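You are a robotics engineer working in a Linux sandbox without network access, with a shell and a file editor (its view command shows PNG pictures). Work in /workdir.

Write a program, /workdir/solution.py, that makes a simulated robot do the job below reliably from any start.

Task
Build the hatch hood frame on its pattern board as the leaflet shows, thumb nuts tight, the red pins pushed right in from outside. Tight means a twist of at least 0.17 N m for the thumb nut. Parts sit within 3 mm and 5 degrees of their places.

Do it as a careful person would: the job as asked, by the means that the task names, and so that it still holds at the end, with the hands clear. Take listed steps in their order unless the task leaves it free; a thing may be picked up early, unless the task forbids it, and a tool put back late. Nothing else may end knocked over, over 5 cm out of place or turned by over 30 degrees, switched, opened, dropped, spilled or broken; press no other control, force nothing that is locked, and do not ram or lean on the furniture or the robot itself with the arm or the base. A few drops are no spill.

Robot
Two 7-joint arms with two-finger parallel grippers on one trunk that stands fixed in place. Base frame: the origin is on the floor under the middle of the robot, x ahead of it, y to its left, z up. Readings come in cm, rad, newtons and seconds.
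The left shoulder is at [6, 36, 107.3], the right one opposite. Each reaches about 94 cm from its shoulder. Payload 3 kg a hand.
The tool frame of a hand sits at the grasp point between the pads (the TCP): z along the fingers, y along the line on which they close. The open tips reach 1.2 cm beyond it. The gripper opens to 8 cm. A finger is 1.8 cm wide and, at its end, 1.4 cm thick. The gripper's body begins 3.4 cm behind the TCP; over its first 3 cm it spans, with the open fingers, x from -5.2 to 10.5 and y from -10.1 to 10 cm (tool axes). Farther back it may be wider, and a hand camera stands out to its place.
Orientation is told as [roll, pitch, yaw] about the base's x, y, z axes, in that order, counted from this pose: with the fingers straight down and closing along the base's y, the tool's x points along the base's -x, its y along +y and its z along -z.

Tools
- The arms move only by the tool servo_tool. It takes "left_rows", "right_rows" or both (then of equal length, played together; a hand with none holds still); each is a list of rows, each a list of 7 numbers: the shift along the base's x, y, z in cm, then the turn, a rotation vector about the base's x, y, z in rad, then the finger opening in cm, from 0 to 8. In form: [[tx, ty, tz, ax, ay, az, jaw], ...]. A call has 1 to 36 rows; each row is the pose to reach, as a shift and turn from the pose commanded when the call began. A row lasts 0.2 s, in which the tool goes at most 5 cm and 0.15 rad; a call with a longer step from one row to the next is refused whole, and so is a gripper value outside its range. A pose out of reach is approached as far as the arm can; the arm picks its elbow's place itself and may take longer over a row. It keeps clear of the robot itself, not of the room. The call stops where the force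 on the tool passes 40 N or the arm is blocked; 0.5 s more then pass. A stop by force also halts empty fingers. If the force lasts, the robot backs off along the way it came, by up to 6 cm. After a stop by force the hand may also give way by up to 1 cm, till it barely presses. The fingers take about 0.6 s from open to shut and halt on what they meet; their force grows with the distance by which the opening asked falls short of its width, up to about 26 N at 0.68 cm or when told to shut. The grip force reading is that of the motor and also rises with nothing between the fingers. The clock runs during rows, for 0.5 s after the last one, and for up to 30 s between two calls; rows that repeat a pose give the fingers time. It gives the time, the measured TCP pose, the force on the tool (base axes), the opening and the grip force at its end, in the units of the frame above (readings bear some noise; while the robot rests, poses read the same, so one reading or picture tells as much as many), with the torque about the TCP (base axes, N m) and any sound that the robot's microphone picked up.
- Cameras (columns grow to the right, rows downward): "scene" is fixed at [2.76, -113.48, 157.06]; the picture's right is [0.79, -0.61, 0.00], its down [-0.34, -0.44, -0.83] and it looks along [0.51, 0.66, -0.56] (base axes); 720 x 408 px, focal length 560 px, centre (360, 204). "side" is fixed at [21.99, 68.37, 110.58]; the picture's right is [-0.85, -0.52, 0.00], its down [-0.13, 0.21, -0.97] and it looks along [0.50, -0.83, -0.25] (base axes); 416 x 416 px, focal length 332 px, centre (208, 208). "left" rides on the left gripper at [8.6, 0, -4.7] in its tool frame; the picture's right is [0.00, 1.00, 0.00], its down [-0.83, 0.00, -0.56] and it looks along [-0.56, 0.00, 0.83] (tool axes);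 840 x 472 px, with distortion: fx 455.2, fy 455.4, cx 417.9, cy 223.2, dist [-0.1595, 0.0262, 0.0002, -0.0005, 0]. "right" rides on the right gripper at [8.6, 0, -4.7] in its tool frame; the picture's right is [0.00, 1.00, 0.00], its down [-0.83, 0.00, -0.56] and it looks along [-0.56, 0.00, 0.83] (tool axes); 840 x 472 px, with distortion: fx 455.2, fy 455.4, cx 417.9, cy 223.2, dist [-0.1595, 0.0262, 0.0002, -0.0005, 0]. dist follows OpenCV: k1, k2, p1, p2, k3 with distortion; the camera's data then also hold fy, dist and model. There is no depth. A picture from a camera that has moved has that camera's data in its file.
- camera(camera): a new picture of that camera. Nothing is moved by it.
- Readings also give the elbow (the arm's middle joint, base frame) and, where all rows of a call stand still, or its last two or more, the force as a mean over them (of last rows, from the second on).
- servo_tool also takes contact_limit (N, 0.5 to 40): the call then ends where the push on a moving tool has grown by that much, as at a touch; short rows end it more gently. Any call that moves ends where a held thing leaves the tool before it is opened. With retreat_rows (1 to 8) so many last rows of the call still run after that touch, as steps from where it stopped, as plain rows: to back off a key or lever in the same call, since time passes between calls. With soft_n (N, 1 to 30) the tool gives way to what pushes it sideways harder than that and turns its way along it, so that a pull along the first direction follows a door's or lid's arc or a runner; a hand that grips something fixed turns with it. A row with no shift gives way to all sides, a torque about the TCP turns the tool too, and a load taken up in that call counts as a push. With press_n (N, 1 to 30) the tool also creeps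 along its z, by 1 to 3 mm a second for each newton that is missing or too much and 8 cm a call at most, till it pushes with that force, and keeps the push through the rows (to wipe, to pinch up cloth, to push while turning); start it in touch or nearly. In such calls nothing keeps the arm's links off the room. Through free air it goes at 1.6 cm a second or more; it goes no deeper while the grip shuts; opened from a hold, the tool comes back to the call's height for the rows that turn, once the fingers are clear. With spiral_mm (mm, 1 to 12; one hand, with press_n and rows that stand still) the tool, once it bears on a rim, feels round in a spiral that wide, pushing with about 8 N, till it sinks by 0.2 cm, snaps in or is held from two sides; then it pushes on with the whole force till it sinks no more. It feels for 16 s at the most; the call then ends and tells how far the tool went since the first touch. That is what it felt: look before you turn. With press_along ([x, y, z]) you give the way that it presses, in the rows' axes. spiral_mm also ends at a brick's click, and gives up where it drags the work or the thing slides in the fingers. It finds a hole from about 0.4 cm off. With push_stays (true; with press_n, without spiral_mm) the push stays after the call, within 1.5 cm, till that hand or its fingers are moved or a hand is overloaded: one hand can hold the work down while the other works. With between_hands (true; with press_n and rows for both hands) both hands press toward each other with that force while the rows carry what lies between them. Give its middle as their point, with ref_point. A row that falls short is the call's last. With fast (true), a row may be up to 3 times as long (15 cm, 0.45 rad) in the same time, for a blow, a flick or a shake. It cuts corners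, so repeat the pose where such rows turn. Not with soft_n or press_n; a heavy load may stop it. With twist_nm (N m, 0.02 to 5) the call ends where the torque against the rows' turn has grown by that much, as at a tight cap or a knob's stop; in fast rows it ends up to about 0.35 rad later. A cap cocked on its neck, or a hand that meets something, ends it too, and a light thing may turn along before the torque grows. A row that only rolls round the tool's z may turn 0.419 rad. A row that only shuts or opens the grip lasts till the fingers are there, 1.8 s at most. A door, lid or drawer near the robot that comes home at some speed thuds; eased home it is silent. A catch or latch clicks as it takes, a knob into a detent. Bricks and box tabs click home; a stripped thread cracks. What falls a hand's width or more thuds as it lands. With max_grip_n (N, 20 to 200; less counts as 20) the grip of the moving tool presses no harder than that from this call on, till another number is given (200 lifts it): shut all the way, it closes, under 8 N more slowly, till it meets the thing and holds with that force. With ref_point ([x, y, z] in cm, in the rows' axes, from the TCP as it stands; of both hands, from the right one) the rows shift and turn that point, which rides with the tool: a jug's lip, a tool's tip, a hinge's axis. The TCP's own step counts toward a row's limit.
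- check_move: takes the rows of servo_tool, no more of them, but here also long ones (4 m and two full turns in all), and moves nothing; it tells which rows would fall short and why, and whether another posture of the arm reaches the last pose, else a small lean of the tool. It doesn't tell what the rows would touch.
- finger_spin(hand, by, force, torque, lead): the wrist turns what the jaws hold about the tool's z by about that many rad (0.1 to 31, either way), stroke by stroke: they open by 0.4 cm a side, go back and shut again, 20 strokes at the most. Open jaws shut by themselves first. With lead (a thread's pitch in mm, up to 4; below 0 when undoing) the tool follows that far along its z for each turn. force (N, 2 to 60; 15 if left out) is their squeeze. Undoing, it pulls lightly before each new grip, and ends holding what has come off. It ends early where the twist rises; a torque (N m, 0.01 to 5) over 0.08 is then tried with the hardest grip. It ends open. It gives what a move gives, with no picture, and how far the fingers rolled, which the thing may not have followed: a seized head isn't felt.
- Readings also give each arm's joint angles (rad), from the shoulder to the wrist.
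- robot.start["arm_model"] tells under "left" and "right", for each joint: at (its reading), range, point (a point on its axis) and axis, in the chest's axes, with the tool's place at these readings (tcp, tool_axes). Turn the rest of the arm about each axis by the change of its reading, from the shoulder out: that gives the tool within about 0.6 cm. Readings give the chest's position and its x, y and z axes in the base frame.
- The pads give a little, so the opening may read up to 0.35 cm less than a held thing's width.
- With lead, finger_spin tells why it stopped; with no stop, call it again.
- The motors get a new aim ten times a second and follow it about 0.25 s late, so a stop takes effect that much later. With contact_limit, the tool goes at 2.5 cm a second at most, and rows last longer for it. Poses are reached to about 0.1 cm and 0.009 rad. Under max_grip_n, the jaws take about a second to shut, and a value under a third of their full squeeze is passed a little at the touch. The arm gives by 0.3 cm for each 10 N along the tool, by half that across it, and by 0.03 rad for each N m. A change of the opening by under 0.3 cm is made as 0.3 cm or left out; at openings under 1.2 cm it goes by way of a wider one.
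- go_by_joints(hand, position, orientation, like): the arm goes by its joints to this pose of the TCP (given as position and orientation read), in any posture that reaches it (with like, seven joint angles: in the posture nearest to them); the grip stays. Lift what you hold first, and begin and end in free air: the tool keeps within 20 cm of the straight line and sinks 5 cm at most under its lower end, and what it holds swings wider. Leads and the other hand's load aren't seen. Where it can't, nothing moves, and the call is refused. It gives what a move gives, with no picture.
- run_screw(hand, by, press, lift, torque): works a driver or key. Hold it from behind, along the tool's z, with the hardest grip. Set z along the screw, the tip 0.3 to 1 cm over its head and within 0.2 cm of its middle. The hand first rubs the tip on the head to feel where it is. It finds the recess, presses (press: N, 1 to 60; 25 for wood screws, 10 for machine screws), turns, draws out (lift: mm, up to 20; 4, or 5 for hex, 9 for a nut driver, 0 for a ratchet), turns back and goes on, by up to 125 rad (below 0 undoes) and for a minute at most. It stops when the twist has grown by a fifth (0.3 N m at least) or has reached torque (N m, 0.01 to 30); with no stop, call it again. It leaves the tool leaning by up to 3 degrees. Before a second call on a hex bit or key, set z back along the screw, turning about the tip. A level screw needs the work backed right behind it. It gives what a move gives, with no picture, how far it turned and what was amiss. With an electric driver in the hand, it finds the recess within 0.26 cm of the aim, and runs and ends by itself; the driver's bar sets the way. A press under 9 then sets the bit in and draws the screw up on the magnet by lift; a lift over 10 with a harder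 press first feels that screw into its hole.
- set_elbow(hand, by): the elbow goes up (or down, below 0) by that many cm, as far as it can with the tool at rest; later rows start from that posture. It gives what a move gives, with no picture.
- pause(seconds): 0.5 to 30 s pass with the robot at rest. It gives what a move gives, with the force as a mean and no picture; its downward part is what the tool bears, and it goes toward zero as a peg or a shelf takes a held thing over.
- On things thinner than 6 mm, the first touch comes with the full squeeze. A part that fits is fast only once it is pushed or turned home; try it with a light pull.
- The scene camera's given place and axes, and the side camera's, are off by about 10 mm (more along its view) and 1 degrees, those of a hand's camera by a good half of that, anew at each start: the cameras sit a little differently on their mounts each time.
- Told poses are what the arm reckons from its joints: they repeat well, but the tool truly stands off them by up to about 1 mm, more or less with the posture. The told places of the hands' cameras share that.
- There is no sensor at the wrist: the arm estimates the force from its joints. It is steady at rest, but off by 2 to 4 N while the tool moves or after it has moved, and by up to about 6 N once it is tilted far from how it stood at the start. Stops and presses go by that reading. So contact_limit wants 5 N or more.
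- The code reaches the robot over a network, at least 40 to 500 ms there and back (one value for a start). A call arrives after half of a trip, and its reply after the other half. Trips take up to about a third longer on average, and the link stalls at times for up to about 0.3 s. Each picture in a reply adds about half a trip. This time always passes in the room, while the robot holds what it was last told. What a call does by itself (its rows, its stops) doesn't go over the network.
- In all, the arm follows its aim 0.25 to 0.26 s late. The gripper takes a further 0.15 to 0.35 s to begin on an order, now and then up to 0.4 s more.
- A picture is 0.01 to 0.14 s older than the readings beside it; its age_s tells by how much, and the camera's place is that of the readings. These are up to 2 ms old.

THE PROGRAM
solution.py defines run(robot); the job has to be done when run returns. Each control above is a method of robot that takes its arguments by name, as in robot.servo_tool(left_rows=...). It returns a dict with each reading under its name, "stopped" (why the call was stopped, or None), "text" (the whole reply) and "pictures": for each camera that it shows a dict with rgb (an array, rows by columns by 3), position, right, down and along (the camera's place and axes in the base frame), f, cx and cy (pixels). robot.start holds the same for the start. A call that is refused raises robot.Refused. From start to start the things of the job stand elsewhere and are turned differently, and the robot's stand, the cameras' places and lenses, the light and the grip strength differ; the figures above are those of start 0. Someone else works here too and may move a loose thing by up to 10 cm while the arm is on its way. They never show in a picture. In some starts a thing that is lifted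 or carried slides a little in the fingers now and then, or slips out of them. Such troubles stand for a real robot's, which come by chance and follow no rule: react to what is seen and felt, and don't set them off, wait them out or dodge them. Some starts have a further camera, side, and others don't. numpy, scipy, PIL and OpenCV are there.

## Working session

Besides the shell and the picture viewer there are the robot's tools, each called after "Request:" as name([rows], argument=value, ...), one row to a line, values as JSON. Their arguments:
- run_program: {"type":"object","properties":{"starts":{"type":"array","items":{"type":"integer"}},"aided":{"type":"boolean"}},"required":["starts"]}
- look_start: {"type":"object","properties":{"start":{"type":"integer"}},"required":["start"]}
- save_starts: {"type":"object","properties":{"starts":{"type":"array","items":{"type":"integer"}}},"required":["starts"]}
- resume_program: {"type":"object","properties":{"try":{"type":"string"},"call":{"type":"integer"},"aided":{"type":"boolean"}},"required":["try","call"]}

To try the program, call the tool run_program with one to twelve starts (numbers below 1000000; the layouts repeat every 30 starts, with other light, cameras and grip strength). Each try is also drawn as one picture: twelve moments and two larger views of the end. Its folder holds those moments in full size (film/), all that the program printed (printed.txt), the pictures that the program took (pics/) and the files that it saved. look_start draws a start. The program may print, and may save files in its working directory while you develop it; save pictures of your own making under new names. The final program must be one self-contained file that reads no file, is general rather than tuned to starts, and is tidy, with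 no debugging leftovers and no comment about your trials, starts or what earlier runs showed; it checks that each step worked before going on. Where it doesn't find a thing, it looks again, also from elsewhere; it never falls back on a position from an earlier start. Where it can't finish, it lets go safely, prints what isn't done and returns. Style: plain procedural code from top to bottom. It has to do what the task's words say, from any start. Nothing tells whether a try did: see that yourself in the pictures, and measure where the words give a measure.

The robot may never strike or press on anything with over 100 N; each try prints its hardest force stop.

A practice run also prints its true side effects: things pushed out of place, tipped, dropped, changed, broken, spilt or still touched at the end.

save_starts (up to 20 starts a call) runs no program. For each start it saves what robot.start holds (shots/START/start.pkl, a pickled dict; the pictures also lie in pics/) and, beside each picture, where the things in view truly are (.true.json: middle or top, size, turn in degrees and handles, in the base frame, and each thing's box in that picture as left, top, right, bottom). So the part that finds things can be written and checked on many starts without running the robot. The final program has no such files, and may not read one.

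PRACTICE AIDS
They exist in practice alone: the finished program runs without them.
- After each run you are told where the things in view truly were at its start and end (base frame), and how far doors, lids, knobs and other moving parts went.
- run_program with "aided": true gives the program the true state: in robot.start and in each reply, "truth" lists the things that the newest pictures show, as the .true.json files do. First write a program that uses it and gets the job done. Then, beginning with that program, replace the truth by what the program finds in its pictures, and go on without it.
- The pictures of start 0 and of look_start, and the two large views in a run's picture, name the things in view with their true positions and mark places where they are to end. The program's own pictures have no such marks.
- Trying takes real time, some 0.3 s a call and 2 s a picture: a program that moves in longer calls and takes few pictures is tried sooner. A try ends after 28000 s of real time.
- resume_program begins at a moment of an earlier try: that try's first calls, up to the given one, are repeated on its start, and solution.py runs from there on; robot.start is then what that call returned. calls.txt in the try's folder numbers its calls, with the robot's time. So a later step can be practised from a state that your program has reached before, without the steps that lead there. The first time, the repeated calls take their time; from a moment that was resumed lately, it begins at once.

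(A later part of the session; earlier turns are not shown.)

```bash
cd /workdir; cat src/5_looking.py src/6_planning.py
```

```text
# ---------------------------------------------------------------- looking

def view_from(hand, picture):
    view = make_view(picture)
    view["hand"], view["eye"] = hand, view["told"] @ rig["camera_error"][hand]
    own, other = (robot_solids(h, tool(h), float(reading(h, "finger_gap"))) for h in (hand, OTHER[hand]))
    view["arms"] = own[:7] + other
    rig["view"][hand] = view
    return view


def look(hand):
    """A new view. The camera's told place is finer than the pose readings, so it also gives the hand's pose."""
    view = view_from(hand, command("camera", camera=hand)["pictures"][hand])
    offsets = rig["camera_offsets"][hand]
    offset = inv(read_pose(hand) @ CAMERA) @ view["told"]
    offsets.append(np.r_[offset[:3, 3], turn_between(np.eye(4), offset)])
    mean = np.mean(offsets[:12], axis=0)
    view["tool"] = view["told"] @ inv(CAMERA @ rigid(mean[:3], mean[3:]))
    rig["pose"][hand] = between_poses(tool(hand), view["tool"], 0.5)
    return view


def viewpoint(target, reach, yaw=0.0, lean=(0, 0, 0)):
    """The pose in which a hand's camera has the target in the middle of its picture, from that far."""
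    pose = hand_pose((0, 0, 0), yaw, lean)
    return shifted(pose, np.asarray(target) - transform(pose @ CAMERA, reach * Z))


def calibrate(views, guess):
    """Finds the board, and how each hand's camera truly sits, from views of the board."""
    for spread in ([0.8, 0.8, 0.8, 0.025], [0.3, 0.3, 0.3, 0.01], [0.1, 0.1, 0.1, 0.004]):
        def split(x):
            errors = {hand: rig["camera_error"][hand] @ rigid(x[4 + 6 * k:7 + 6 * k], x[7 + 6 * k:10 + 6 * k])
                      for k, hand in enumerate(HANDS)}
            return guess @ flat(*x[:4]), errors

        def place(x):
            pose, errors = split(x)
            return [view["eye"] @ inv(view["told"] @ errors[view["hand"]]) @ pose for view in views]

        camera_spread = 2 * ([spread[0]] * 3 + [spread[3] / 2] * 3)
        values, quality, _ = fit(SHAPES["board"], views, place, spread + camera_spread)
        guess, rig["camera_error"] = split(values)
        for view in views:
            view["eye"] = view["told"] @ rig["camera_error"][view["hand"]]
    return guess, quality


PAINTED = {"pad": [(x, y, 0.8) for x in (-11, -3, 0, 3, 11) for y in (-1, 1)],
           "batten": [(x, y, 0.8) for x in (-9, -5, 0, 5, 9) for y in (-0.4, 0.4)],
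           "nut": [(0.6 * sx, 0.6 * sy, 1.5) for sx, sy in CORNERS],
           "pin": [(x, y, 0) for x in (-2.0, -1.5) for y in (-0.3, 0.3)],
           "mount": [(x, y, PLATE_THICKNESS) for x in (-0.8, 1.2) for y in (-0.8, 0.8)],
           "weight": [(1.9 * sx, 1.9 * sy, 1.4) for sx, sy in CORNERS]}
HOLES = {"pad": [(s * STUD_X, 0, PAD_THICKNESS) for s in SIGNS], "batten": [(s * 11, 0, 1.05) for s in SIGNS],
         "mount": [(x, 0, PLATE_THICKNESS) for x in (0, 2.5)]}
COLOURS = {"pad": lambda r, g, b: (r > 1.25 * g) & (r < 2.3 * g) & (g > b),
           "batten": lambda r, g, b: (g > 140) & (b > 0.7 * r),
           "nut": lambda r, g, b: (g < 95) & (r < 1.4 * g),
           "pin": lambda r, g, b: (r > 1.8 * g) & (b > 0.75 * g),
           "weight": lambda r, g, b: (r > 1.8 * g) & (b > 0.75 * g),
           "mount": lambda r, g, b: (r < 1.5 * g) & (g < 1.3 * r) & (r < 1.7 * b)}


def solids_near(pose, *left_out):
    """The solids of the things that may hide something at this pose."""
    return [solid for thing in things
            if thing["kind"] not in ("board", "leaflet", "unseen") and not any(thing is one for one in left_out)
            and distance(thing["pose"], pose) < (40 if thing["kind"] == "bow" else 20)
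            for solid in solids_of(thing["kind"], thing["pose"])]


def colour_share(kind, views, pose, blockers):
    """The share of a few spots on a part that have its colour, times the share of its empty holes that look dark."""
    def colours(view, spots, cover=()):
        spots = transform(pose, spots)
        seen = transform(inv(view["eye"]), spots)
        free = in_picture(view, seen) & ~hidden(spots, view["eye"][:3, 3], [*view["arms"], *blockers, *cover], 0.05)
        return sample(smoothed(view), project(view, seen)[None])[0][free]

    if kind not in PAINTED:
        return 1.0
    pegs = [(at, half, is_round) for at, half, is_round in solids_besides(None) if is_round and half[0] < 0.29]
    painted, dark, own = [], [], solids_of(kind, pose @ rigid(-0.1 * Z)) + grown(pegs, 0.15)
    for view in views:
        painted += list(COLOURS[kind](*colours(view, PAINTED[kind]).T))
        for centre in HOLES.get(kind, ()) if pose[2, 2] > 0.9 else ():
            spots = colours(view, np.add(centre, [(0, 0, 0), (0, 0.7, 0), (0, -0.7, 0)]), own).mean(1)
            dark += [spots[0] < 0.8 * spots[1:].min()] if len(spots) == 3 else []
    return np.mean(painted or 0) * np.mean(dark + [True])


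def nearest_views(views, pose, count):
    """The views that show a place best."""
    def rank(view):
        seen = transform(inv(view["eye"]), pose[:3, 3])
        covered = hidden(pose[None, :3, 3], view["eye"][:3, 3], view["arms"], 0.5)[0]
        return norm(seen) * (1 if in_picture(view, seen, 25) and not covered else 3)
    return sorted(views, key=rank)[:count]


def resting_spread(kind):
    """How well the pose of a part that lies flat is known before it is measured."""
    return np.array([0.2, 0.2, 0.05, 0, 0, {"nut": 0, "pin": 0.06, "mount": 0.05}.get(kind, 0.015)])


def floor_under(point):
    """The height of the board, the rack or else the bench under a point."""
    for thing in things:
        at, half, _ = solids_of(thing["kind"], thing["pose"])[0]
        if thing["kind"] in ("board", "rack") and (np.abs(transform(inv(at), point)) < half)[:2].all():
            return at[2, 3] + half[2]
    return bench["top"]


def rested(kind, pose):
    """The pose, set exactly on the floor under it if it is nearly there."""
    bottom = min(transform(pose, CLOUDS[kind]), key=lambda point: point[2])
    drop = floor_under(bottom) - bottom[2] + 0.02 * (kind == "pin")
    return shifted(pose, drop * Z) if abs(drop) < 0.35 else pose


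def candidates(kind, views, count):
    """Places where a thing of this kind may stand on the bench, each with its quality, the best first."""
    yaws = {"nut": [0.0], "weight": [0.0], "pad": np.arange(-pi / 2, pi / 2, 0.02), "batten": np.arange(-pi / 2, pi / 2, 0.02),
            "rack": np.arange(-0.5, 0.5, 0.02)}.get(kind, np.arange(-pi, pi, 0.1))
    found = []
    for pose, _ in search(SHAPES[kind], views, bench_area(), bench["top"] + PIN_RADIUS * (kind == "pin"), yaws, count):
        blockers, best = solids_near(pose), nearest_views(views, pose, 4)
        if colour_share(kind, best, pose, blockers) > 0.1:
            pose, quality, seen = fit_pose(SHAPES[kind], best, pose, resting_spread(kind), blockers)
            found.append((quality * colour_share(kind, best, pose, blockers) * min(1, seen / 60), rested(kind, pose)))
    return sorted(found, key=lambda entry: -entry[0])


def tilts(rolls, pitches):
    return [rigid(turn=pitch * Y) @ rigid(turn=roll * X) for roll in rolls for pitch in pitches]


# How a part that has fallen may lie: its tilts, and the yaws that are tried with each.
TUMBLES = {"pad": (tilts((0, 0.3, -0.3, pi / 2, 2.95), np.arange(-6, 7) * 0.045), np.arange(0, 2 * pi, 0.04)),
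           "batten": (tilts((0, 0.4, -0.4, pi / 2), np.arange(0, 1.1, 0.04)), np.arange(0, 2 * pi, 0.04)),
           "mount": (tilts((0, 0.35, -0.35, 1.4, -1.4, 1.75, -1.75, pi), np.arange(-5, 6) * 0.12) + tilts([0], [1.65]), np.arange(0, 2 * pi, 0.12)),
           "nut": (tilts([0], (0, 0.3, 1.07, 1.3, 1.57, 2.85, pi)), np.arange(0, 2 * pi, 0.25)),
           "pin": (tilts([0], np.arange(-7, 8) * 0.2), np.arange(0, 2 * pi, 0.15)),
           "bow": (tilts(np.arange(-2, 3) * 0.08, (0, 0.1, 0.2, *np.arange(0.3, 1.9, 0.1))), np.arange(0, 2 * pi, 0.06))}


def is_loose(thing):
    return thing["kind"] in TUMBLES and not thing["built"]


def solids_besides(part):
    return [solid for thing in things if thing is not part for solid in solids_of(thing["kind"], thing["pose"])]


def without_known(view, part):
    """The view with the edges of all other things blanked, and with those things hiding what is behind them."""
    mask = np.ones(view["image"].shape[:2], np.float32)
    for thing in (thing for thing in things if thing is not part):
        to_camera = inv(view["eye"]) @ thing["pose"]
        points, tangents = outline(SHAPES[thing["kind"]], inv(to_camera)[:3, 3])
        ends = np.stack([transform(to_camera, points + s * 0.2 * tangents) for s in SIGNS], 1)
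        cv2.polylines(mask, np.rint(project(view, ends[in_picture(view, ends, -20).all(1)])).astype(np.int32), False, 0, 6)
    return {**view, "open": mask, "arms": view["arms"] + grown(solids_besides(part), -0.35)}


def in_colour_of(kind, view):
    """The view blurred wherever it is far from the colour of a part whose colour is telling."""
    if kind not in ("nut", "pin", "batten"):
        return view
    image = smoothed(view)
    near = cv2.dilate(cv2.erode(np.float32(COLOURS[kind](*cv2.split(image))), np.ones((5, 5))), np.ones((21, 21)))
    near = cv2.blur(near, (9, 9))[..., None]
    return {**view, "image": near * image + (1 - near) * cv2.blur(image, (31, 31))}


def can_rest(part, pose):
    """Whether a part at this pose would touch something, and be inside nothing that it could not have pushed aside."""
    points = transform(pose, CLOUDS[part["kind"]])
    height = points[:, 2].min() - bench["top"]
    fixed = [solid for thing in things if not is_loose(thing) for solid in solids_of(thing["kind"], thing["pose"])]
    return min(gap(fixed, points), height) > -0.45 and min(gap(solids_besides(part), points), height) < 0.5


def tidied(kind, pose):
    """The pose with a round part's y axis level, and without a tilt that is too slight to be real."""
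    if kind == "pin" and abs(pose[2, 0]) < 0.95:
        level = unit(cross(Z, pose[:3, 0]))
        pose = frame(pose[:3, 3], cross(pose[:3, 0], level), level)
    if tilt_of(pose) < 0.3 / RADII[kind]:
        pose = flat(*middle_of(kind, pose), yaw_of(pose)) @ rigid(-MIDDLES[kind])
    elif kind == "nut" and tilt_of(pose) < 2.8:
        pose = frame(pose[:3, 3], pose[:3, 2], cross(Z, pose[:3, 2]))
    return rested(kind, pose)


def level_axes(pose, about):
    """Axes that lie along those of the base at this point, in the frame of the pose."""
    return inv(pose) @ rigid(about)


def refined(part, views, pose):
    """Fits a fallen part from a rough pose. Returns a rank, the quality and the pose."""
    kind, middle = part["kind"], middle_of(part["kind"], pose)
    spread, blockers = np.repeat([1, 1 / RADII[kind]], 3), solids_near(pose, part)
    for size in (0.25, 0.08):
        pose, quality, seen = fit_pose(SHAPES[kind], views, pose, size * spread, blockers, level_axes(pose, middle))
    usual = len(views) * len(outline(SHAPES[kind], np.array([9, 9, 30]))[0])
    quality *= colour_share(kind, views, pose, []) * min(1, seen / (0.35 * usual)) * can_rest(part, pose)
    note("  cand", quality, seen, usual, colour_share(kind, views, pose, []), can_rest(part, pose), p6(pose))
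    return (quality - 0.6 * LEAST_QUALITY[kind]) * np.sqrt(seen), quality, pose


def fallen_candidates(part, views, area, lies, count):
    """Poses in which a part may have come to rest: where it was thought to be, or in the area with one of these tilts."""
    kind, top, surface = part["kind"], bench["top"], KDTree(CLOUDS[part["kind"]])
    tinted, scale, peaks = [in_colour_of(kind, view) for view in views], 4.5 if kind == "bow" else 7, []
    for levels in [(top, top + 4.2)] + [(top + 18, top + 21)] * (kind == "batten"):
        peaks += search_tilted(SHAPES[kind], tinted, area, levels, lies, TUMBLES[kind][1], scale)
    tried, found = [], []
    for pose in [part["pose"], *part["hints"]] + [pose for _, pose in sorted(peaks, key=lambda peak: -peak[0])[:250]]:
        if len(found) < count and all(surface.query(transform(inv(other) @ pose, CLOUDS[kind]))[0].max() > 0.5 for other in tried):
            tried.append(pose)
            best = nearest_views(views, rigid(middle_of(kind, pose)), 4)
            if colour_share(kind, best, pose, []) > 0.3:
                found.append(refined(part, best, pose))
    return found


def likeliest_pose(part, views, area, tilted=True):
    """How a part most likely lies in this area, and the quality of that. Tilts are tried unless it clearly lies flat."""
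    views = [without_known(view, part) for view in views]
    found = fallen_candidates(part, views, area, [np.eye(4)], 7)
    if tilted and all(quality < 0.6 for _, quality, _ in found):
        found += fallen_candidates(part, views, area, TUMBLES[part["kind"]][0], 30)
    return max(found, key=lambda entry: entry[0], default=(0, 0, None))[1:]


# ---------------------------------------------------------------- choosing grips
# A grip holds the hand's pose in the part's frame, the width between the fingers, a cost, and its
# use: to "fit" the part under the hand's own camera, to fit it "watched" by the other hand's
# camera, only to "shift" it to a better place, only to "drag" it there, or to "right" it after a fall.

def grip(point, width, use, yaw, pitch, roll=0.0, cost=0.0, tips=True, play=1.2):
    """With tips, the point gives the height of the lower corner of the finger tips."""
    pose = flat(*point, yaw) @ rigid(turn=roll * X) @ rigid(turn=pitch * Y) @ FINGERS_DOWN
    if tips:
        pose = shifted(pose, (1.2 * np.cos(pitch) + 0.9 * abs(np.sin(pitch))) * Z - 0.6 * pose[:3, 2] * (1, 1, 0))
    cost += 2 * (pitch ** 2 + roll ** 2) + 1.5 * (use == "watched") + 1.5 * max(0.0, 1.2 - play)
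    return {"pose": pose, "width": width, "opening": width + play, "use": use, "cost": cost}


def grips_for(kind):
    pitches, found = np.arange(-6, 7) / 10, []
    for yaw, toward_camera in ((0.0, -1), (pi, 1)):
        if kind == "pad":
            found += [grip((toward_camera * x, 0, 0.2), 3.6, "fit" if 0 <= x <= 2.5 and pitch > -0.45 else "shift", yaw, pitch, cost=0.2 * abs(x), play=play)
                      for x in (0, 2.5, -3, 5, -5) for pitch in pitches[::2] for play in (1.2, 0.6)]
            found += [grip((s * 8.3, 0, PAD_THICKNESS + 0.1), 0.5, "drag", yaw + askew, pitch, cost=1.0)
                      for s in SIGNS for askew in np.arange(2, 9) * pi / 10 for pitch in (-0.55, -0.42, -0.3, 0, 0.3)]
        if kind == "batten":
            found += [grip((toward_camera * x, 0, 0.2), 2.0, "fit" if 4 <= x <= 6 and pitch > -0.35 else "shift", yaw, pitch, cost=0.2 * abs(x - 4.5), play=play)
                      for x in (4.5, 6, 0, -4.5, 9, -9) for pitch in pitches[::2] for play in (1.2, 0.6)]
            found += [grip((s * 11.8, 0, 0.2), 2.0 + 1.5 * abs(askew), "drag", yaw + askew, pitch, cost=1.0 + abs(askew))
                      for s in SIGNS for askew in (0, 0.4, -0.4) for pitch in (-0.5, 0, 0.4, 0.7)]
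        if kind == "mount":
            found += [grip((FORK_OFFSET, 0, 0.9), 2 * FORK_HALF_WIDTH, "fit" if yaw == 0 and pitch > -0.45 else "watched", yaw, pitch)
                      for pitch in np.arange(-5, 10) / 10]
            found += [grip((FORK_OFFSET, 0, 1.3), 2.72, "shift", yaw + pi / 2, pitch, cost=0.5) for pitch in np.arange(-5, 10) / 10]
            found += [grip((x, 0, z), width, "drag", yaw + askew, pitch, cost=1.0 + abs(askew)) for pitch in (0.45, 0.6, 0.75, 0.9)
                      for x, z, width, askew in [(-0.3, 0.1, 2.8 + abs(a), a) for a in (0, 0.35, -0.35)] + [(FORK_OFFSET, 1.3, 3.1, a) for a in (0.4, 0.8, 1.2, -0.4, -0.8, -1.2)]]
            found += [grip((FORK_OFFSET + s * 1.9, 0, 0.8), 2.72, "drag", yaw + pi / 2, pitch, cost=2.0, play=5.0) for s in SIGNS for pitch in (0.6, 0.7, 0.8)]
        if kind == "pin":
            found += [grip((-1.75, 0, 0.12 - PIN_RADIUS), 2 * PIN_RADIUS, "fit" if yaw and pitch > 0 else "shift", yaw, pitch)
                      for pitch in np.arange(-3, 8) / 10]
            found += [grip((-0.09, 0, 0.12 - PIN_RADIUS), 4.93, "shift", yaw + pi / 2, pitch, cost=1.5, play=0.8) for pitch in pitches[2::2]]
        if kind == "bow":
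            found += [grip((0, y, BOW_HEIGHT), 2.18, "watched", yaw + pi / 2, pitch, roll, 0.2 * abs(y), tips=False)
                      for y in (0, 2.75, -2.75) for pitch in (0, 0.15, -0.15, 0.3) for roll in np.arange(-5, 6) / 10
                      if y or abs(roll) < 0.25]
    if kind == "nut":
        found = [grip((0, 0, 1.9), 2.35, "fit", yaw, pitch, cost=8 * abs(pitch), tips=False)
                 for yaw in np.arange(16) * pi / 8 for pitch in (0, 0.25, -0.25, 0.35, -0.35)]
    return found


# Where a part can be pinched from any side: the point, the line on which the fingers close, and the width.
PINCHES = {"pad": [((x, 0, 0.6), line, width) for x in (0, 4, -4, 10.5, -10.5) for line, width in ((Y, 3.6), (Z, PAD_THICKNESS))],
           "batten": [((x, 0, 0.5), line, width) for x in (0, 4, -4, 8, -8) for line, width in ((Y, 2.0), (Z, 1.05))],
           "mount": [((FORK_OFFSET, 0, 2.2), X, 2.72), ((FORK_OFFSET, 0, 2.0), Y, 2 * FORK_HALF_WIDTH),
                     *[((x, 0, 0.25), Y, 2.8) for x in (-0.4, 2.5, FORK_OFFSET)]],
           "nut": [((0, 0, 1.4), line, 2.35) for line in (X, Y, X + Y, X - Y)],
           "pin": [((-1.75, 0, 0), Y, 2 * PIN_RADIUS)],
           "bow": [((0, s * STUD_Y, 8.3), Y, 2.18) for s in SIGNS] + [((0, y, BOW_HEIGHT), X, 2.18) for y in (2.75, -2.75)]}


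def righting_grips(kind):
    return [{"pose": frame(point, s * line) @ rigid(turn=pi / 2 * X) @ rigid(turn=angle * Y) @ rigid(-back * Z), "width": width,
             "opening": width + 1.2, "use": "right", "cost": 2 * back + 0.1 * norm(point - MIDDLES[kind])}
            for point, line, width in PINCHES[kind] for s in SIGNS for angle in np.arange(0, 2 * pi, 0.1) for back in (0, 0.5, 0.9)]


GRIPS = {kind: grips_for(kind) for kind in PINCHES}


def backed_off(pose, by=4.5):
    return pose @ rigid(-by * Z)


def strain(hand, pose, opening, points, way):
    """What it costs to have the open hand at this pose and to shift it by way; infinite if that can't be done."""
    if not (reachable(hand, pose) and reachable(hand, shifted(pose, way)) and reachable(hand, backed_off(pose))):
        return np.inf
    least = np.inf
    for other in (pose, shifted(pose, way), backed_off(pose)):
        least = min(least, room(hand, other, opening, points))
        if least < 0:
            return np.inf
    _, wrist, span, _, bend = posture(hand, pose)
    return max(0.0, 0.8 - least) + 0.01 * span + 0.12 * max(0.0, span - 68) ** 2 + max(0.0, 0.3 - bend) + wrist[2, 1] ** 2 / 2 + 0.3 * crampedness(hand, pose)


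def usable_grips(kind, place, pairs, surroundings):
    """The cost of each of these pairs of hand and grip number that is possible with the part at this place."""
    points = np.vstack([surroundings, transform(place["pose"], CLOUDS[kind])])
    grips = GRIPS[kind]
    costs = {(hand, k): grips[k]["cost"] / 2 + strain(hand, place["pose"] @ grips[k]["pose"], grips[k]["opening"], points, place["way"])
             for hand, k in pairs}
    return {pair: cost for pair, cost in costs.items() if cost < np.inf}


def first_usable(kind, place, pairs, surroundings):
    """As usable_grips, but goes through the pairs only until some are possible."""
    for k in range(0, min(len(pairs), 60), 10):
        costs = usable_grips(kind, place, pairs[k:k + 10], surroundings)
        if costs:
            return costs
    return {}


def lies_free(kind, pose, points, margin):
    """Whether a part at this pose keeps the margin from all that stands higher than its bottom."""
    solids = solids_of(kind, pose)
    return gap(solids, points[points[:, 2] > lowest(solids) + 0.25]) > margin


def plan(part, goals, uses, stops=()):
    """The possible moves of a part: to one of the goals, or with stops to one from which a goal can be reached.

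    A goal or stop holds a pose and the way from there to where the part is free. A move holds
    the cost, the part, the hand, the grip and the goal or stop. Uses tells which grips may fit the part.
    """
    kind, grips, points = part["kind"], GRIPS[part["kind"]], clouds(part)
    pairs = list(itertools.product(HANDS, range(len(grips))))
    fitting = [pair for pair in pairs if grips[pair[1]]["use"] in uses]
    if not stops:
        taking = usable_grips(kind, part, fitting, points)
        return [(taking[hand, k] + cost, part, hand, grips[k], goal)
                for goal in goals for (hand, k), cost in usable_grips(kind, goal, taking, points).items()]
    ending, moves = {}, []
    for goal in goals:
        for pair, cost in usable_grips(kind, goal, fitting, points).items():
            ending[pair] = min(cost, ending.get(pair, np.inf))
    taking = usable_grips(kind, part, pairs, points) if ending else {}
    lifting = sorted((pair for pair in pairs if grips[pair[1]]["use"] != "drag"), key=lambda pair: grips[pair[1]]["cost"])
    for stop in stops if taking else ():
        if lies_free(kind, stop["pose"], points, 0.8):
            slides = (abs(stop["pose"][2, 3] - part["pose"][2, 3]) < 0.5 and norm(turn_between(part["pose"], stop["pose"])) < 0.5
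                      and all(lies_free(kind, between_poses(part["pose"], stop["pose"], t), points, 0.3) for t in (0.3, 0.5, 0.7)))
            movers = [pair for pair in sorted(taking, key=taking.get) if slides or grips[pair[1]]["use"] != "drag"]
            arriving = first_usable(kind, stop, movers, points)
            leaving = first_usable(kind, stop, sorted(ending, key=ending.get) if arriving else [], points)
            if arriving and not leaving and not any(pair in taking for pair in lifting):
                leaving = first_usable(kind, stop, lifting, points)
            onward = min([cost + ending.get(pair, 20) for pair, cost in leaving.items()], default=np.inf)
            moves += [(2 + taking[hand, k] + cost + onward, part, hand, grips[k], stop)
                      for (hand, k), cost in arriving.items() if leaving]
    return moves


def releases(part, grip):
    """Tilts that are nearer to upright than the part's, each with its cost and with how far the part falls when let go so."""
    kind, up, line = part["kind"], part["pose"][2, :3], grip["pose"][:3, 1]
    ups = [Z] + [transform(rigid(turn=angle * axis), up) for axis in (unit(cross(up, Z)), line, -line)
                 for angle in np.arange(0.6, 2.0, 0.1) if kind != "bow"]
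    for new_up in ups:
        tilt = rigid(turn=unit(cross(new_up, Z)) * np.arccos(min(new_up[2], 1)))
        if tilt_of(tilt) < max(0.01, tilt_of(part["pose"]) - 0.6) and (tilt @ grip["pose"])[2, 2] < -0.35:
            solids = robot_solids("right", tilt @ grip["pose"], grip["opening"])
            fall = max(0.0, lowest(solids_of(kind, tilt)) - min(lowest(solids[:6]) - 0.1, lowest(solids[6:-4]) - 0.45))
            if fall <= (0 if kind == "bow" else 2.5):
                yield 4 * tilt_of(tilt) + 2 * fall, tilt, fall


def plan_righting(part):
    """Moves that set a fallen part down upright, or as nearly so as the hand can."""
    kind, points, options, moves = part["kind"], clouds(part), [], []
    here = np.vstack([points, transform(part["pose"], CLOUDS[kind])])
    for grip in righting_grips(kind):
        costs = {hand: grip["cost"] + strain(hand, part["pose"] @ grip["pose"], grip["opening"], here, part["way"]) for hand in HANDS}
        if min(costs.values()) < np.inf:
            options += [(costs[hand] + cost, hand, grip, tilt, fall) for cost, tilt, fall in releases(part, grip)
                        for hand in HANDS if costs[hand] < np.inf]
    places = [stop["pose"] for stop in resting_places(part) if lies_free(kind, stop["pose"], points, 1.2)]
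    for cost, hand, grip, tilt, fall in sorted(options, key=lambda option: option[0])[:150]:
        for place in places if len(moves) < 60 else ():
            pose = place @ rigid(MIDDLES[kind]) @ tilt @ rigid(-MIDDLES[kind])
            pose = shifted(pose, (lowest(solids_of(kind, place)) + fall - lowest(solids_of(kind, pose))) * Z)
            there = strain(hand, pose @ grip["pose"], grip["opening"], points, 2 * Z) + 0.02 * distance(pose, part["pose"])
            moves += [(cost + there, part, hand, grip, {"pose": pose, "way": 2 * Z})] * bool(there < np.inf)
    return moves


def plan_clearing(part):
    """Moves that take a loose neighbour of a part well away from it. The nearest neighbour costs least."""
    points, moves = transform(part["pose"], CLOUDS[part["kind"]]), []
    for other in things:
        kind, apart = other["kind"], gap(solids_of(other["kind"], other["pose"]), points, 5)
        if other is not part and is_loose(other) and apart < (5 if kind in ("mount", "bow") else 3):
            others = clouds(other)
            stops = [stop for stop in resting_places(other)
                     if lies_free(kind, stop["pose"], others, 1.5) and lies_free(kind, stop["pose"], points, 2.9)]
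            moves += [(cost + 3 * apart, *rest) for cost, *rest in plan(other, stops, ["fit", "watched", "shift"])]
    return moves


def has_way(part, hand, grip, goal):
    """Whether the hand can get to the part, and on from there to the goal."""
    start, load = part["pose"] @ grip["pose"], solids_of(part["kind"], inv(grip["pose"]))
    if route(hand, parking_pose(hand), backed_off(start), grip["opening"], clouds(), fussy=False) is None:
        return False
    start, end = shifted(start, part["way"]), within_reach(hand, shifted(goal["pose"] @ grip["pose"], goal["way"] + 1.5 * Z))
    return grip["use"] == "drag" or route(hand, start, end, grip["width"], clouds(part), load, fussy=False) is not None


def resting_places(part):
    """Places where a part can be put down to be taken anew: near where it lies, on the board and beside it."""
    kind, board = part["kind"], bench["board"]
    on_board, yaws = [(-2, y) for y in (0, 4)], np.arange(8) * pi / 4
    beside = [(-18.5, y) for y in (-18, -6, 4, 14, 23)] + [(-6, -26), (-14, -40)]
    if kind in ("pad", "batten"):
        beside, yaws = [(x, y) for x in (-4, 0, 4) for y in (22, -24, -30)], [0, pi]
    if kind == "bow":
        on_board, beside = [(0, 0)], beside + [(x, y) for x in (-8, -2) for y in (21, 25, 29, -21)]
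    centred = rigid({"mount": -2.7 * X, "pin": PIN_RADIUS * Z}.get(kind, 0 * X))
    poses = [board @ flat(*spot, z, yaw) @ centred for spots, z in ((on_board, 0), (beside, -BOARD_THICKNESS))
             for spot in spots for yaw in yaws]
    if tilt_of(part["pose"]) < 0.01 and lowest(solids_of(kind, part["pose"])) < bench["top"] + 0.5:
        nearby = [shifted(part["pose"], (x, y, 0)) for x in (-9, -5, 0) for y in (-7.5, -5, -2.5, 0, 3, 6) if x or y]
        poses += [pose for pose in nearby if on_bench(transform(pose, CLOUDS[kind]))]
    if kind == "bow":
        poses = [pose for pose in poses if stands_on_both_feet(pose)]
    return [{"pose": pose, "way": 2 * Z} for pose in poses]


def stands_on_both_feet(bow):
    feet = transform(bow, [(1.5 * sx, sy * (STUD_Y + 1), 0) for sx, sy in CORNERS])
    return on_bench(feet) and all(abs(floor_under(foot) - foot[2]) < 0.2 for foot in feet)


def on_bench(points):
    """Whether the points lie within the part of the bench's top that the kit has been seen to cover."""
    return (points[:, :2] > bench["covered"][0]).all() and (points[:, :2] < bench["covered"][1]).all()
```

```bash
cd /workdir; cat src/7_survey.py
```

```text
# ---------------------------------------------------------------- finding things

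KIT = {"weight": 1, "pad": 2, "batten": 3, "mount": 4, "pin": 4, "nut": 4}
LEAST_QUALITY = {"board": 0.35, "rack": 0.3, "weight": 0.2, "bow": 0.25, "pad": 0.22, "batten": 0.35, "mount": 0.3, "pin": 0.25, "nut": 0.18}
GOOD_QUALITY = {"bow": 0.36, "pad": 0.5, "batten": 0.55, "mount": 0.42, "pin": 0.36, "nut": 0.36}
LIFTS = {"pad": 3.3, "bow": 3.3, "nut": 1.1}


def add_thing(kind, pose, built=False):
    """A thing also holds the way by which it is lifted, and the poses that are tried first when it has to be found again."""
    things.append({"kind": kind, "pose": pose, "built": built, "way": LIFTS.get(kind, 2.3) * Z, "hints": []})


def observe(hand, spots, reaches, earlier=(), steep=1.0, *left_out):
    """A view of the spots, from a free place that sees them well and otherwise than the earlier views, or None."""
    spots = np.atleast_2d(spots)
    target, points = spots.mean(0), obstacles(hand)
    blockers = solids_near(rigid(target), *left_out) + robot_solids(OTHER[hand], tool(OTHER[hand]), rig["opening"][OTHER[hand]])
    present_yaw, options = yaw_and_lean(hand, tool(hand))[0], []
    for reach, yaw, tilt in itertools.product(reaches, np.arange(-8, 8) * pi / 8, (-0.5, -0.25, 0.0, 0.25, 0.45)):
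        pose = viewpoint(target, reach, yaw, transform(flat(0, 0, 0, yaw), tilt * Y))
        if reachable(hand, pose, 1.0):
            eye = pose @ CAMERA
            alike = max([eye[:3, 2] @ unit(target - view["eye"][:3, 3]) for view in earlier], default=0)
            options.append((0.05 * reach + tilt ** 2 + 8 * posture(hand, pose)[1][2, 1] ** 2 + 2 * steep * eye[2, 2] + 2.5 * max(0, alike) ** 3
                            + 0.1 * abs(yaw_and_lean(hand, pose)[0] - present_yaw) + 0.5 * crampedness(hand, pose), pose))
    rated = []
    for cost, pose in sorted(options, key=lambda option: option[0]):
        if (len(rated) < 4 or cost < sorted(entry[0] for entry in rated)[3]) and room(hand, pose, 8.0, points) > 1.2:
            eye = pose @ CAMERA
            covered = hidden(spots, eye[:3, 3], blockers + robot_solids(hand, pose, 8.0)[:6], 0.3)
            share = np.mean(in_picture(rig["view"][hand], transform(inv(eye), spots), 30) & ~covered)
            rated += [(cost + 4 * (1 - share), pose)] if share > 0.3 else []
    for _, pose in sorted(rated, key=lambda option: option[0])[:4]:
        if route(hand, tool(hand), pose, rig["opening"][hand], points, fussy=False) is not None:
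            travel(hand, pose)
            if rig["opening"][hand] < 8:
                set_fingers(hand, 8.0)
            return look(hand)
    return None


def nearer_hand(point):
    return min(HANDS, key=lambda hand: norm(point - SHOULDERS[hand]))


def find_board():
    """Looks over the bench from high up. Returns the board's rough pose and the view that shows it."""
    for y in (-14, -32, 4):
        move("right", viewpoint((75, y, 75), 38, 0, 0.3 * Y), step=3.5)
        view = look("right")
        _, pose = max(((score, pose) for height in (72, 73.5, 75, 76.5, 78) for pose, score in
                       search(SHAPES["board"], [view], ((60, 95), (y - 26, y + 26)), height, np.arange(-0.3, 0.31, 0.02), 1, 3)),
                      key=lambda entry: entry[0])
        pose, quality, _ = fit_pose(SHAPES["board"], [view], pose, [0.5, 0.5, 0.8, 0.015, 0.015, 0.02])
        if quality > LEAST_QUALITY["board"]:
            return flat(*pose[:3, 3], yaw_of(pose)), view
    raise Trouble("the pattern board was not found")


def set_bench(board):
    """Starts the list of things with the board, the leaflet that leans behind it, and the room beside it that is yet unseen."""
    bench.update(board=board, top=board[2, 3] - BOARD_THICKNESS)
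    things.clear()
    add_thing("board", board, built=True)
    add_thing("leaflet", board @ flat(14.2, 0, -0.9))
    add_thing("unseen", board)


def bench_area(middle=None, size=None):
    """The part of the bench that is searched: all of it, or a square about a point."""
    x, y, _ = bench["board"][:3, 3]
    whole = np.array([(x - 27, x + 31), (y - 54, y + 48)])
    if middle is None:
        return whole
    return np.clip(np.add.outer(middle[:2], (-size, size)), whole[:, :1], whole[:, 1:])


def add_rack(views):
    quality, rack = candidates("rack", views, 3)[0]
    note("rack", quality, p6(rack))
    if quality < LEAST_QUALITY["rack"]:
        raise Trouble("the rack with the bows was not found")
    things[:] = [thing for thing in things if thing["kind"] != "unseen"]
    add_thing("rack", rack)
    for s in SIGNS:
        add_thing("bow", rack @ flat(0, s * 3.6, 0.8, pi / 2))


def overlaps(kind, pose):
    """Whether a part at this pose would be inside a known thing."""
    return any(gap(solids_of(kind, pose), transform(thing["pose"], CLOUDS[thing["kind"]])) < -0.25
               or thing["kind"] == kind and distance(thing["pose"], pose) < 1 for thing in things)


def add_loose_parts(views):
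    for kind, number in KIT.items():
        for quality, pose in candidates(kind, views, 3 * number + 2):
            known = sum(thing["kind"] == kind for thing in things)
            if known < number and quality > LEAST_QUALITY[kind] and not overlaps(kind, pose):
                add_thing(kind, pose)
    bench["covered"] = clouds()[:, :2].min(0), clouds()[:, :2].max(0)
    return [kind for kind, number in KIT.items() if kind != "weight" and sum(thing["kind"] == kind for thing in things) < number]


def views_over(hand, spots):
    """Views of these places on the bench, which are given from the middle of the board."""
    return [view for x, y in spots if (view := observe(hand, transform(bench["board"], (x, y, -1)), (25, 31, 37, 42)))]


def survey():
    """Finds the board, the true places of both cameras, and all parts."""
    high = max(108.0, *(tool(hand)[2, 3] for hand in HANDS))
    for hand in HANDS:
        look(hand)
        move(hand, shifted(tool(hand), (high - tool(hand)[2, 3]) * Z))
    move("left", hand_pose((66, 12, high)), hand_pose((60, 58, high)), step=3.5)
    board, view = find_board()
    set_bench(board)
    views = [view]
    for hand, side in zip(HANDS, (-1, 1)):
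        for spot in ((-5, 4 * side, 0), (-6, 2 * side, 0), (-4, 6 * side, 0), (-7, 0, 0), (-6, 5 * side, 0)):
            own = [view for view in views if view["hand"] == hand]
            views += filter(None, [observe(hand, transform(board, spot), (20, 26), own, 0.3)])
        if hand == "right":
            park(hand)
    board, quality = calibrate(views, board)
    note("calibrate", quality)
    if quality < LEAST_QUALITY["board"]:
        raise Trouble("the board could not be measured")
    set_bench(board)
    views += views_over("left", [(-6, 38), (2, 38)])
    add_rack(views)
    views += views_over("left", [(6, 22), (-2, 22), (-16, 26), (-17, 8)])
    park("left")
    views += views_over("right", [(-16, -8), (-16, -24), (-15, -40), (4, -40), (14, -34), (4, -25)])
    if add_loose_parts(views):
        views += look_over_bench()
        missing = add_loose_parts(views)
        if missing:
            raise Trouble(f"not all parts were found: {', '.join(missing)}")


def look_over_bench():
    """Views of all the bench, each from the hand on that side."""
    views = []
    for hand, ys in zip(HANDS, ((-42, -28, -12), (4, 20, 32))):
        park(OTHER[hand])
        views += views_over(hand, [(x, y) for y in ys for x in (-18, -4, 10)])
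    return views


def views_round(spots, reaches, earlier, part):
    """Two new views of the spots from different sides, by the nearer hand if it can take them."""
    views, nearer = [], nearer_hand(np.mean(spots, 0))
    for hand in (nearer, OTHER[nearer]):
        if not views:
            park(OTHER[hand])
            for _ in range(2):
                views += filter(None, [observe(hand, spots, reaches, earlier + views, 0.6, part)])
    return views


def check_neighbours(part, views):
    """Finds the loose parts round a part anew if they are not where they were, as it may have pushed them."""
    points = transform(part["pose"], CLOUDS[part["kind"]])
    for other in things:
        kind, pose = other["kind"], other["pose"]
        if other is not part and is_loose(other) and gap(solids_of(kind, pose), points, 6) < 6:
            best = [without_known(view, other) for view in nearest_views(views, rigid(middle_of(kind, pose)), 4)]
            _, quality, seen = refined(other, best, pose)
            if quality < GOOD_QUALITY[kind]:
                quality, seen = likeliest_pose(other, views, bench_area(middle_of(kind, pose), RADII[kind] + 7), tilted=False)
            note("neighbour", kind, quality, p6(pose), p6(seen if quality else np.eye(4)))
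            if quality > GOOD_QUALITY[kind]:
                other["pose"] = tidied(kind, seen)


def find_again(part):
    """Looks for a part that is not where it was thought to be: first near there, and then ever farther off.

    What is found has to bear a closer look. Returns the hand that took that look.
    """
    kind, radius, last, views = part["kind"], RADII[part["kind"]], part["pose"], []
    spot = middle_of(kind, last) * (1, 1, 0) + bench["top"] * Z
    for size, demand in ((12, 1.0), (22, 0.9), (99, 0.8)):
        square = [spot + 0.4 * (size + radius) * np.array([sx, sy, 0]) for sx, sy in CORNERS]
        views += views_round(square, (25, 31, 37, 42), views, part) if size < 99 else look_over_bench()
        quality, pose = likeliest_pose(part, views, bench_area(spot, size + radius))
        if quality > 0.7 * LEAST_QUALITY[kind]:
            part["pose"] = pose
            spots = transform(pose, CLOUDS[kind][np.linspace(0, len(CLOUDS[kind]) - 1, 12).astype(int)])
            close = views_round(spots, 15 + radius + np.array([0, 5, 10, 16]), [], part)
            views += close
            quality, pose = likeliest_pose(part, views, bench_area(middle_of(kind, pose), radius + 3))
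            note("found", kind, quality, p6(pose if quality else np.eye(4)))
            if close and quality > demand * GOOD_QUALITY[kind]:
                part["pose"] = tidied(kind, pose)
                check_neighbours(part, views)
                return close[-1]["hand"]
            part["pose"] = last
    raise Trouble(f"a {kind} was lost")
```

```bash
cd /workdir; cat src/8_handling.py
```

```text
# ---------------------------------------------------------------- taking and fitting parts

def anchor(view, about):
    """Corrects the place of a view's camera by where it sees the board and what is built on it."""
    hand, built = view["hand"], [thing for thing in things if thing["built"]]
    body = join(*[placed(thing["pose"], SHAPES[thing["kind"]]) for thing in built])
    body["edges"] = body["edges"][norm(body["edges"][:, :3] - about, axis=1) < 19]
    blockers = grown(solids_near(rigid(about), *built), 0.4)
    seen, quality, count = fit_pose(body, [view], rigid(rig["drift"][hand]), [0.1, 0.1, 0.1, 0.004, 0.004, 0.004], blockers, rigid(about))
    note("anchor", hand, quality, count, transform(seen, about) - about, turn_between(np.eye(4), seen))
    if quality < 0.25:
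        seen = rigid(rig["drift"][hand])
    rig["drift"][hand] = transform(seen, about) - about
    view["eye"] = inv(seen) @ view["eye"]
    return view


def measure(part, views, axes, spread, wide_spread):
    """Refines the pose of a part, if the views show it there. A pose farther off has to fit clearly better."""
    kind, blockers = part["kind"], solids_near(part["pose"], part)
    near, far = (fit_pose(SHAPES[kind], views, part["pose"], s, blockers, axes) for s in (spread, wide_spread))
    pose, quality, count = far if far[1] > near[1] + (0.06 if far[2] > 0.5 * near[2] else 0.3) and far[2] > 30 else near
    note("measure", kind, quality, count, p6(inv(part["pose"]) @ pose), "near %.2f far %.2f" % (near[1], far[1]), "colour %.2f" % colour_share(kind, views, pose, blockers))
    if quality < LEAST_QUALITY[kind] or count < 20:
        return False
    part["pose"] = pose
    return True


def sees_resting(part, hand, grip):
    """Measures a loose part from the hand that is about to take it, or has just let it go."""
    kind, pose = part["kind"], part["pose"]
    spread = resting_spread(kind) if tilt_of(pose) < 0.01 else np.array([0.2, 0.2, 0.1, *[0.1 / RADII[kind]] * 3])
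    seen = measure(part, [look(hand)], level_axes(pose, (pose @ grip["pose"])[:3, 3]), spread, spread * (4, 4, 1, 1, 1, 4))
    part["pose"] = rested(kind, part["pose"])
    return seen


def misfit(part, pose):
    """The shift and turn that take a part to the pose, without the turn about its own axis that a round part is free to have."""
    shift, free = pose[:3, 3] - part["pose"][:3, 3], {"nut": 2, "pin": 0}.get(part["kind"])
    return shift, turn_between(part["pose"], pose) if free is None else cross(part["pose"][:3, free], pose[:3, free])


def sits_at(part, pose, slack=1.0):
    shift, turn = misfit(part, pose)
    return np.abs(shift).max() < 0.25 * slack and norm(turn) < 0.07 * slack


def holding(hand, grip):
    width = float(reading(hand, "finger_gap"))
    return width > 0.3 if grip["use"] == "drag" else -0.45 < width - grip["width"] < 0.3


def let_go(hand, grip):
    """Opens the fingers and draws them back."""
    part, rig["held"][hand] = rig["held"][hand], None
    if part:
        part["pose"] = tool(hand) @ part["in_hand"]
    set_fingers(hand, grip["opening"])
    move(hand, backed_off(tool(hand)), step=1.5)


def feel_toward(hand, target, force, step=0.5):
    """Moves until the hand meets something that pushes back, and eases off. Returns how far it stayed short of the target."""
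    start, length, reached = tool(hand), max(distance(tool(hand), target), 0.01), 0.0
    while True:
        stopped = move(hand, target, step=step, contact_limit=force)
        before, reached = reached, (read_pose(hand) - start)[:3, 3] @ unit((target - start)[:3, 3])
        there = between_poses(start, target, reached / length)
        rig["pose"][hand] = there if stopped else target
        note("feel", bool(stopped), length - reached, reading(hand, "wrist_force"))
        if not stopped or reached < before + 0.1:
            break
    if not stopped and length - reached > 0.2:
        move(hand, there)
    return length - reached


def take(part, hand, grip):
    """Grips a part where it is seen to be, and lifts it unless it is to be dragged."""
    kind, expected = part["kind"], part["pose"] @ grip["pose"]
    rig["opening"][hand] = grip["opening"]
    travel(hand, backed_off(expected))
    if not sees_resting(part, hand, grip):
        raise Trouble(f"the {kind} is not where it was")
    target = part["pose"] @ grip["pose"]
    if distance(target, expected) > 0.5 and strain(hand, target, grip["opening"], obstacles(hand), part["way"]) == np.inf:
        raise Trouble(f"the {kind} has moved")
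    move(hand, backed_off(target, 3.5))
    if feel_toward(hand, target, 12, 1.0) > 0.3:
        move(hand, backed_off(target))
        raise Trouble(f"something is in the way to the {kind}")
    set_fingers(hand, 0.0, max_grip_n=200)
    note("shut", reading(hand, "finger_gap"), reading(hand, "grasp_force"), reading(hand, "wrist_force"))
    if not holding(hand, grip):
        let_go(hand, grip)
        raise Trouble(f"the fingers missed the {kind}")
    way, rig["held"][hand] = part["way"], part
    part.update(in_hand=inv(grip["pose"]), grip=grip, taken_from=part["pose"], way=LIFTS.get(kind, 2.3) * Z)
    if grip["use"] != "drag" and (move(hand, shifted(target, way), step=1.0) or not holding(hand, grip)):
        raise Trouble(f"the {kind} did not come up")


def put_down(part, hand, grip, pose):
    """Drags or carries the held part to a resting place. If it has turned in the fingers, being set down may turn it back."""
    kind, target = part["kind"], pose @ inv(part["in_hand"])
    if grip["use"] == "drag":
        feel_toward(hand, target, 15)
    else:
        if not reachable(hand, target) or room(hand, target, grip["opening"], clouds(part)) < -0.1:
            target = pose @ grip["pose"]
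        sag = max(0.0, lowest(solids_of(kind, pose)) - lowest(solids_of(kind, target @ part["in_hand"])))
        travel(hand, shifted(target, part["way"] + sag * Z))
        tips = lowest(robot_solids(hand, target, grip["opening"])[:6]) - lowest(solids_of(kind, pose))
        feel_toward(hand, shifted(target, -np.clip(tips - 0.1, 0, 0.2) * Z), 8)
    let_go(hand, grip)


def empty(hand):
    """Puts back what a hand still holds after a mishap, or failing that lowers it till it touches and lets go."""
    part = rig["held"][hand]
    if part and holding(hand, part["grip"]) and part["grip"]["use"] != "drag":
        try:
            park(OTHER[hand])
            put_down(part, hand, part["grip"], part["taken_from"])
        except Trouble as trouble:
            print(f"The {part['kind']} can't be put back: {trouble}.")
    if rig["held"][hand]:
        if reading(hand, "finger_gap") > 0.3:
            height = lowest(solids_of(part["kind"], tool(hand) @ part["in_hand"])) - bench["top"]
            feel_toward(hand, shifted(tool(hand), -height * Z), 8, 1.0)
        let_go(hand, part["grip"])


MATING_SPOTS = {"bow": [(x, s * STUD_Y, z) for s in SIGNS for x in (-1, 1) for z in (0, 1.5, -2, -3.5)],
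                "mount": [(x, y, z) for x in (-1, 1, 3) for y in (-1, 1) for z in (PLATE_THICKNESS, -2)]}


def sees_held(part, hand, grip, afresh):
    """Finds where the held part is against the assembly, by the hand's own camera or by that of the other hand."""
    kind, viewer = part["kind"], OTHER[hand] if grip["use"] == "watched" else hand
    catch_up(hand)
    part["pose"], views = tool(hand) @ part["in_hand"], []
    for _ in range(2 if afresh and viewer != hand else 0):
        spots = transform(part["pose"], MATING_SPOTS[kind])
        views += filter(None, [observe(viewer, spots, (16, 22, 28, 34), views, -0.3, part)])
    views = [anchor(view, part["pose"][:3, 3]) for view in views or [look(viewer)]]
    size = 0.2 if afresh else 0.07
    spread = [size] * 3 + ([size / 12] * 3 if kind == "bow" else [0.02, 0.04, 0.02])
    wide_spread = [0.5, size, 0.5, spread[3], 0.12, spread[5]]
    seen = holding(hand, grip) and measure(part, views, inv(part["in_hand"]), spread, wide_spread)
    part["in_hand"] = inv(tool(hand)) @ part["pose"]
    return seen


def measure_held(part, hand, grip, afresh):
    if not sees_held(part, hand, grip, afresh) and not sees_held(part, hand, grip, True):
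        raise Trouble(f"the {part['kind']} has slipped")


def align(part, hand, grip, target, way):
    """Corrects and looks until the held part is at the target. Each correction ends along the way in, which takes up the arm's play."""
    extent = {"pad": STUD_X, "batten": 11, "bow": STUD_Y}.get(part["kind"], 3)
    for attempt in range(6):
        shift, turn = misfit(part, target)
        note("align", shift, turn)
        if norm(cross(shift, unit(way))) + extent * abs(turn @ unit(way)) < 0.05 + 0.01 * attempt and norm(turn) < 0.02 and norm(shift) < 0.15:
            return
        aim = shifted(turned(tool(hand), turn, part["pose"][:3, 3]), shift)
        if not reachable(hand, shifted(aim, -way), -0.4) or room(hand, shifted(aim, -way), grip["width"], obstacles(hand, part)) < -0.35:
            raise Trouble(f"the {part['kind']} can't be fitted as it is held")
        move(hand, shifted(aim, 0.4 * unit(way)), aim, step=0.6)
        measure_held(part, hand, grip, False)


def work_in(hand, bow, bottom, left, side):
    """Lifts a bow off what has stopped it and tries again a little to either side. Returns how far it stays short of the bottom.

    If one foot is in its fork already, it is leaned on the wall of that fork, where the other foot fits if it fits at all.
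    """
    for sign in (side, -side, side):
        if left > 0.45:
            offset = sign * (0.28 if 1.55 < left < 2.8 else 0.13) * bow[:3, 1 if left > 1.55 else 0]
            move(hand, shifted(tool(hand), 0.35 * Z), shifted(bottom, (left + 0.35) * Z + offset), step=0.2)
            left = feel_toward(hand, shifted(bottom, offset), 7, 0.3)
            note("worked", offset, left, reading(hand, "position"))
    return left


def push_home(part, hand, goal, attempt):
    """Pushes the held part in, and feels round for the hole in later attempts. Returns how far it stayed short."""
    kind, inward = part["kind"], -unit(goal["way"])
    start, depth = tool(hand), misfit(part, goal["pose"])[0] @ inward
    bottom = shifted(start, (depth + 0.15) * inward)
    left = feel_toward(hand, bottom, 10, 0.4) - 0.15
    if kind == "bow" and left > 0.3:
        left = work_in(hand, goal["pose"], bottom, left + 0.15, (-1) ** attempt) - 0.15
    elif left > 0.3 and attempt:
        play(hand, [tool(hand)] * 3, press_n=10, spiral_mm=3, press_along=inward.tolist())
        rig["pose"][hand] = read_pose(hand)
        left = depth - (tool(hand) - start)[:3, 3] @ inward
        note("spiral", left)
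    if kind == "pin" and left < 1.5:
        left = feel_toward(hand, shifted(tool(hand), (left + 1.0) * inward), 30, 0.2) - 1.0
    note("pushed", left)
    return left


def fit_in(part, hand, grip, goal):
    """Takes the held part to its goal, puts it in and lets go."""
    kind, way = part["kind"], goal["way"]
    hover = shifted(goal["pose"], way)
    if "aside" in goal:
        travel(hand, within_reach(hand, shifted(hover, goal["aside"]) @ inv(part["in_hand"])))
        measure_held(part, hand, grip, True)
    travel(hand, within_reach(hand, shifted(hover, 1.5 * Z) @ inv(part["in_hand"])))
    measure_held(part, hand, grip, True)
    for attempt in range(4):
        align(part, hand, grip, hover, way)
        start = tool(hand)
        left = push_home(part, hand, goal, attempt)
        if not holding(hand, grip):
            raise Trouble(f"the {kind} has slipped")
        if left < 0.3 and (not sees_held(part, hand, grip, False) or sits_at(part, goal["pose"], 2 if kind in ("nut", "pin") else 1.2)):
            note("seated", *misfit(part, goal["pose"]))
            let_go(hand, grip)
            return
        note("not seated", left, *misfit(part, goal["pose"]))
        move(hand, shifted(tool(hand), (start - tool(hand))[:3, 3] @ unit(way) * unit(way)), step=0.6)
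        measure_held(part, hand, grip, True)
    raise Trouble(f"the {kind} did not go in")


# ---------------------------------------------------------------- thumb nuts

TIGHT, NUT_OPENING = 0.17, 3.1


def strokes(nut):
    """The longest clockwise sweep round the nut that a hand can make, leaning no more than it has to. Returns the hand and its poses."""
    points = clouds(nut)
    options = []
    for hand, pitch in itertools.product(HANDS, (0, 0.25, -0.25, 0.35, -0.35, 0.45, -0.45)):
        sweep = []
        for yaw in np.arange(2 * pi, -2 * pi, -0.13):
            pose = rigid(nut["pose"][:3, 3]) @ grip((0, 0, 2.35), 0, "fit", yaw, pitch, tips=False)["pose"]
            if reachable(hand, pose, 0.3) and abs(posture(hand, pose)[1][2, 1]) < 0.45 and room(hand, pose, NUT_OPENING, points) > 0.05:
                sweep = sweep[-23 if pitch else -36:] + [pose]
                options.append((len(sweep) * (1 if pitch else 2) - 8 * abs(pitch) - 0.05 * posture(hand, pose)[2], hand, sweep))
            else:
                sweep = []
    _, hand, sweep = max(options, key=lambda option: option[0], default=(0, None, []))
    if len(sweep) < 6:
        raise Trouble("there is no room to turn the nut")
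    return hand, sweep


def swing(hand, poses):
    """Turns the hand round a nut through the poses, and faster where it only has to roll."""
    upright = poses[0][2, 2] < -0.999
    if play(hand, poses[::3] + poses[-1:] * 2, fast=True) if upright else play(hand, poses):
        set_fingers(hand, NUT_OPENING)
        move(hand, backed_off(tool(hand)))
        raise Trouble("the hand was stopped while it turned the nut")


def stroke(hand, poses, probing):
    """Grips the nut, turns it and lets go. Returns the gaps and twists that were read near the end, or all along if probing."""
    gaps, twists = [set_fingers(hand, 0.0, max_grip_n=30)], []
    for phase in np.split(np.array(poses), np.arange(2 if probing else len(poses) - 4, len(poses), 2)):
        swing(hand, list(phase))
        gaps.append(float(reading(hand, "finger_gap")))
        twists.append(float(reading(hand, "ft_torque")[2]))
    note("stroke", gaps, twists, reading(hand, "wrist_force"), reading(hand, "grasp_force"))
    set_fingers(hand, NUT_OPENING)
    return gaps, twists


def tighten(nut):
    """Turns a nut till the grip slips over its lobes, which takes about twice the twist asked for. Returns the hand.

    The twist is checked against what the arm felt while the nut ran free.
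    """
    hand, sweep = strokes(nut)
    note("strokes", hand, len(sweep), *yaw_and_lean(hand, sweep[0]), *yaw_and_lean(hand, sweep[-1]))
    middle, slips, free, hardest = len(sweep) // 2, 0, [0.0], -np.inf
    park(OTHER[hand])
    rig["opening"][hand] = NUT_OPENING
    travel(hand, backed_off(sweep[middle]))
    anchor(look(hand), nut["pose"][:3, 3])
    sweep = [shifted(pose, rig["drift"][hand]) for pose in sweep]
    if feel_toward(hand, sweep[middle], 12, 1.0) > 0.3:
        move(hand, backed_off(sweep[middle]))
        raise Trouble("the fingers did not get round the nut")
    poses, probing = sweep[:middle + 1], False
    for _ in range(int(60 / (0.13 * len(sweep))) + 10):
        swing(hand, poses[::-1])
        poses = sweep[:12] if probing else sweep
        gaps, twists = stroke(hand, poses, probing)
        slips += any(later > earlier + 0.05 for earlier, later in itertools.combinations(gaps, 2))
        probing = slips > 0 or np.ptp(gaps) > 0.08
        if slips:
            hardest = max(hardest, *twists)
        elif not probing:
            free += twists
        if slips >= 2 and hardest - np.median(free) >= TIGHT:
            move(hand, backed_off(tool(hand)))
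            return hand
    move(hand, backed_off(tool(hand)))
    raise Trouble("the nut did not come tight")
```

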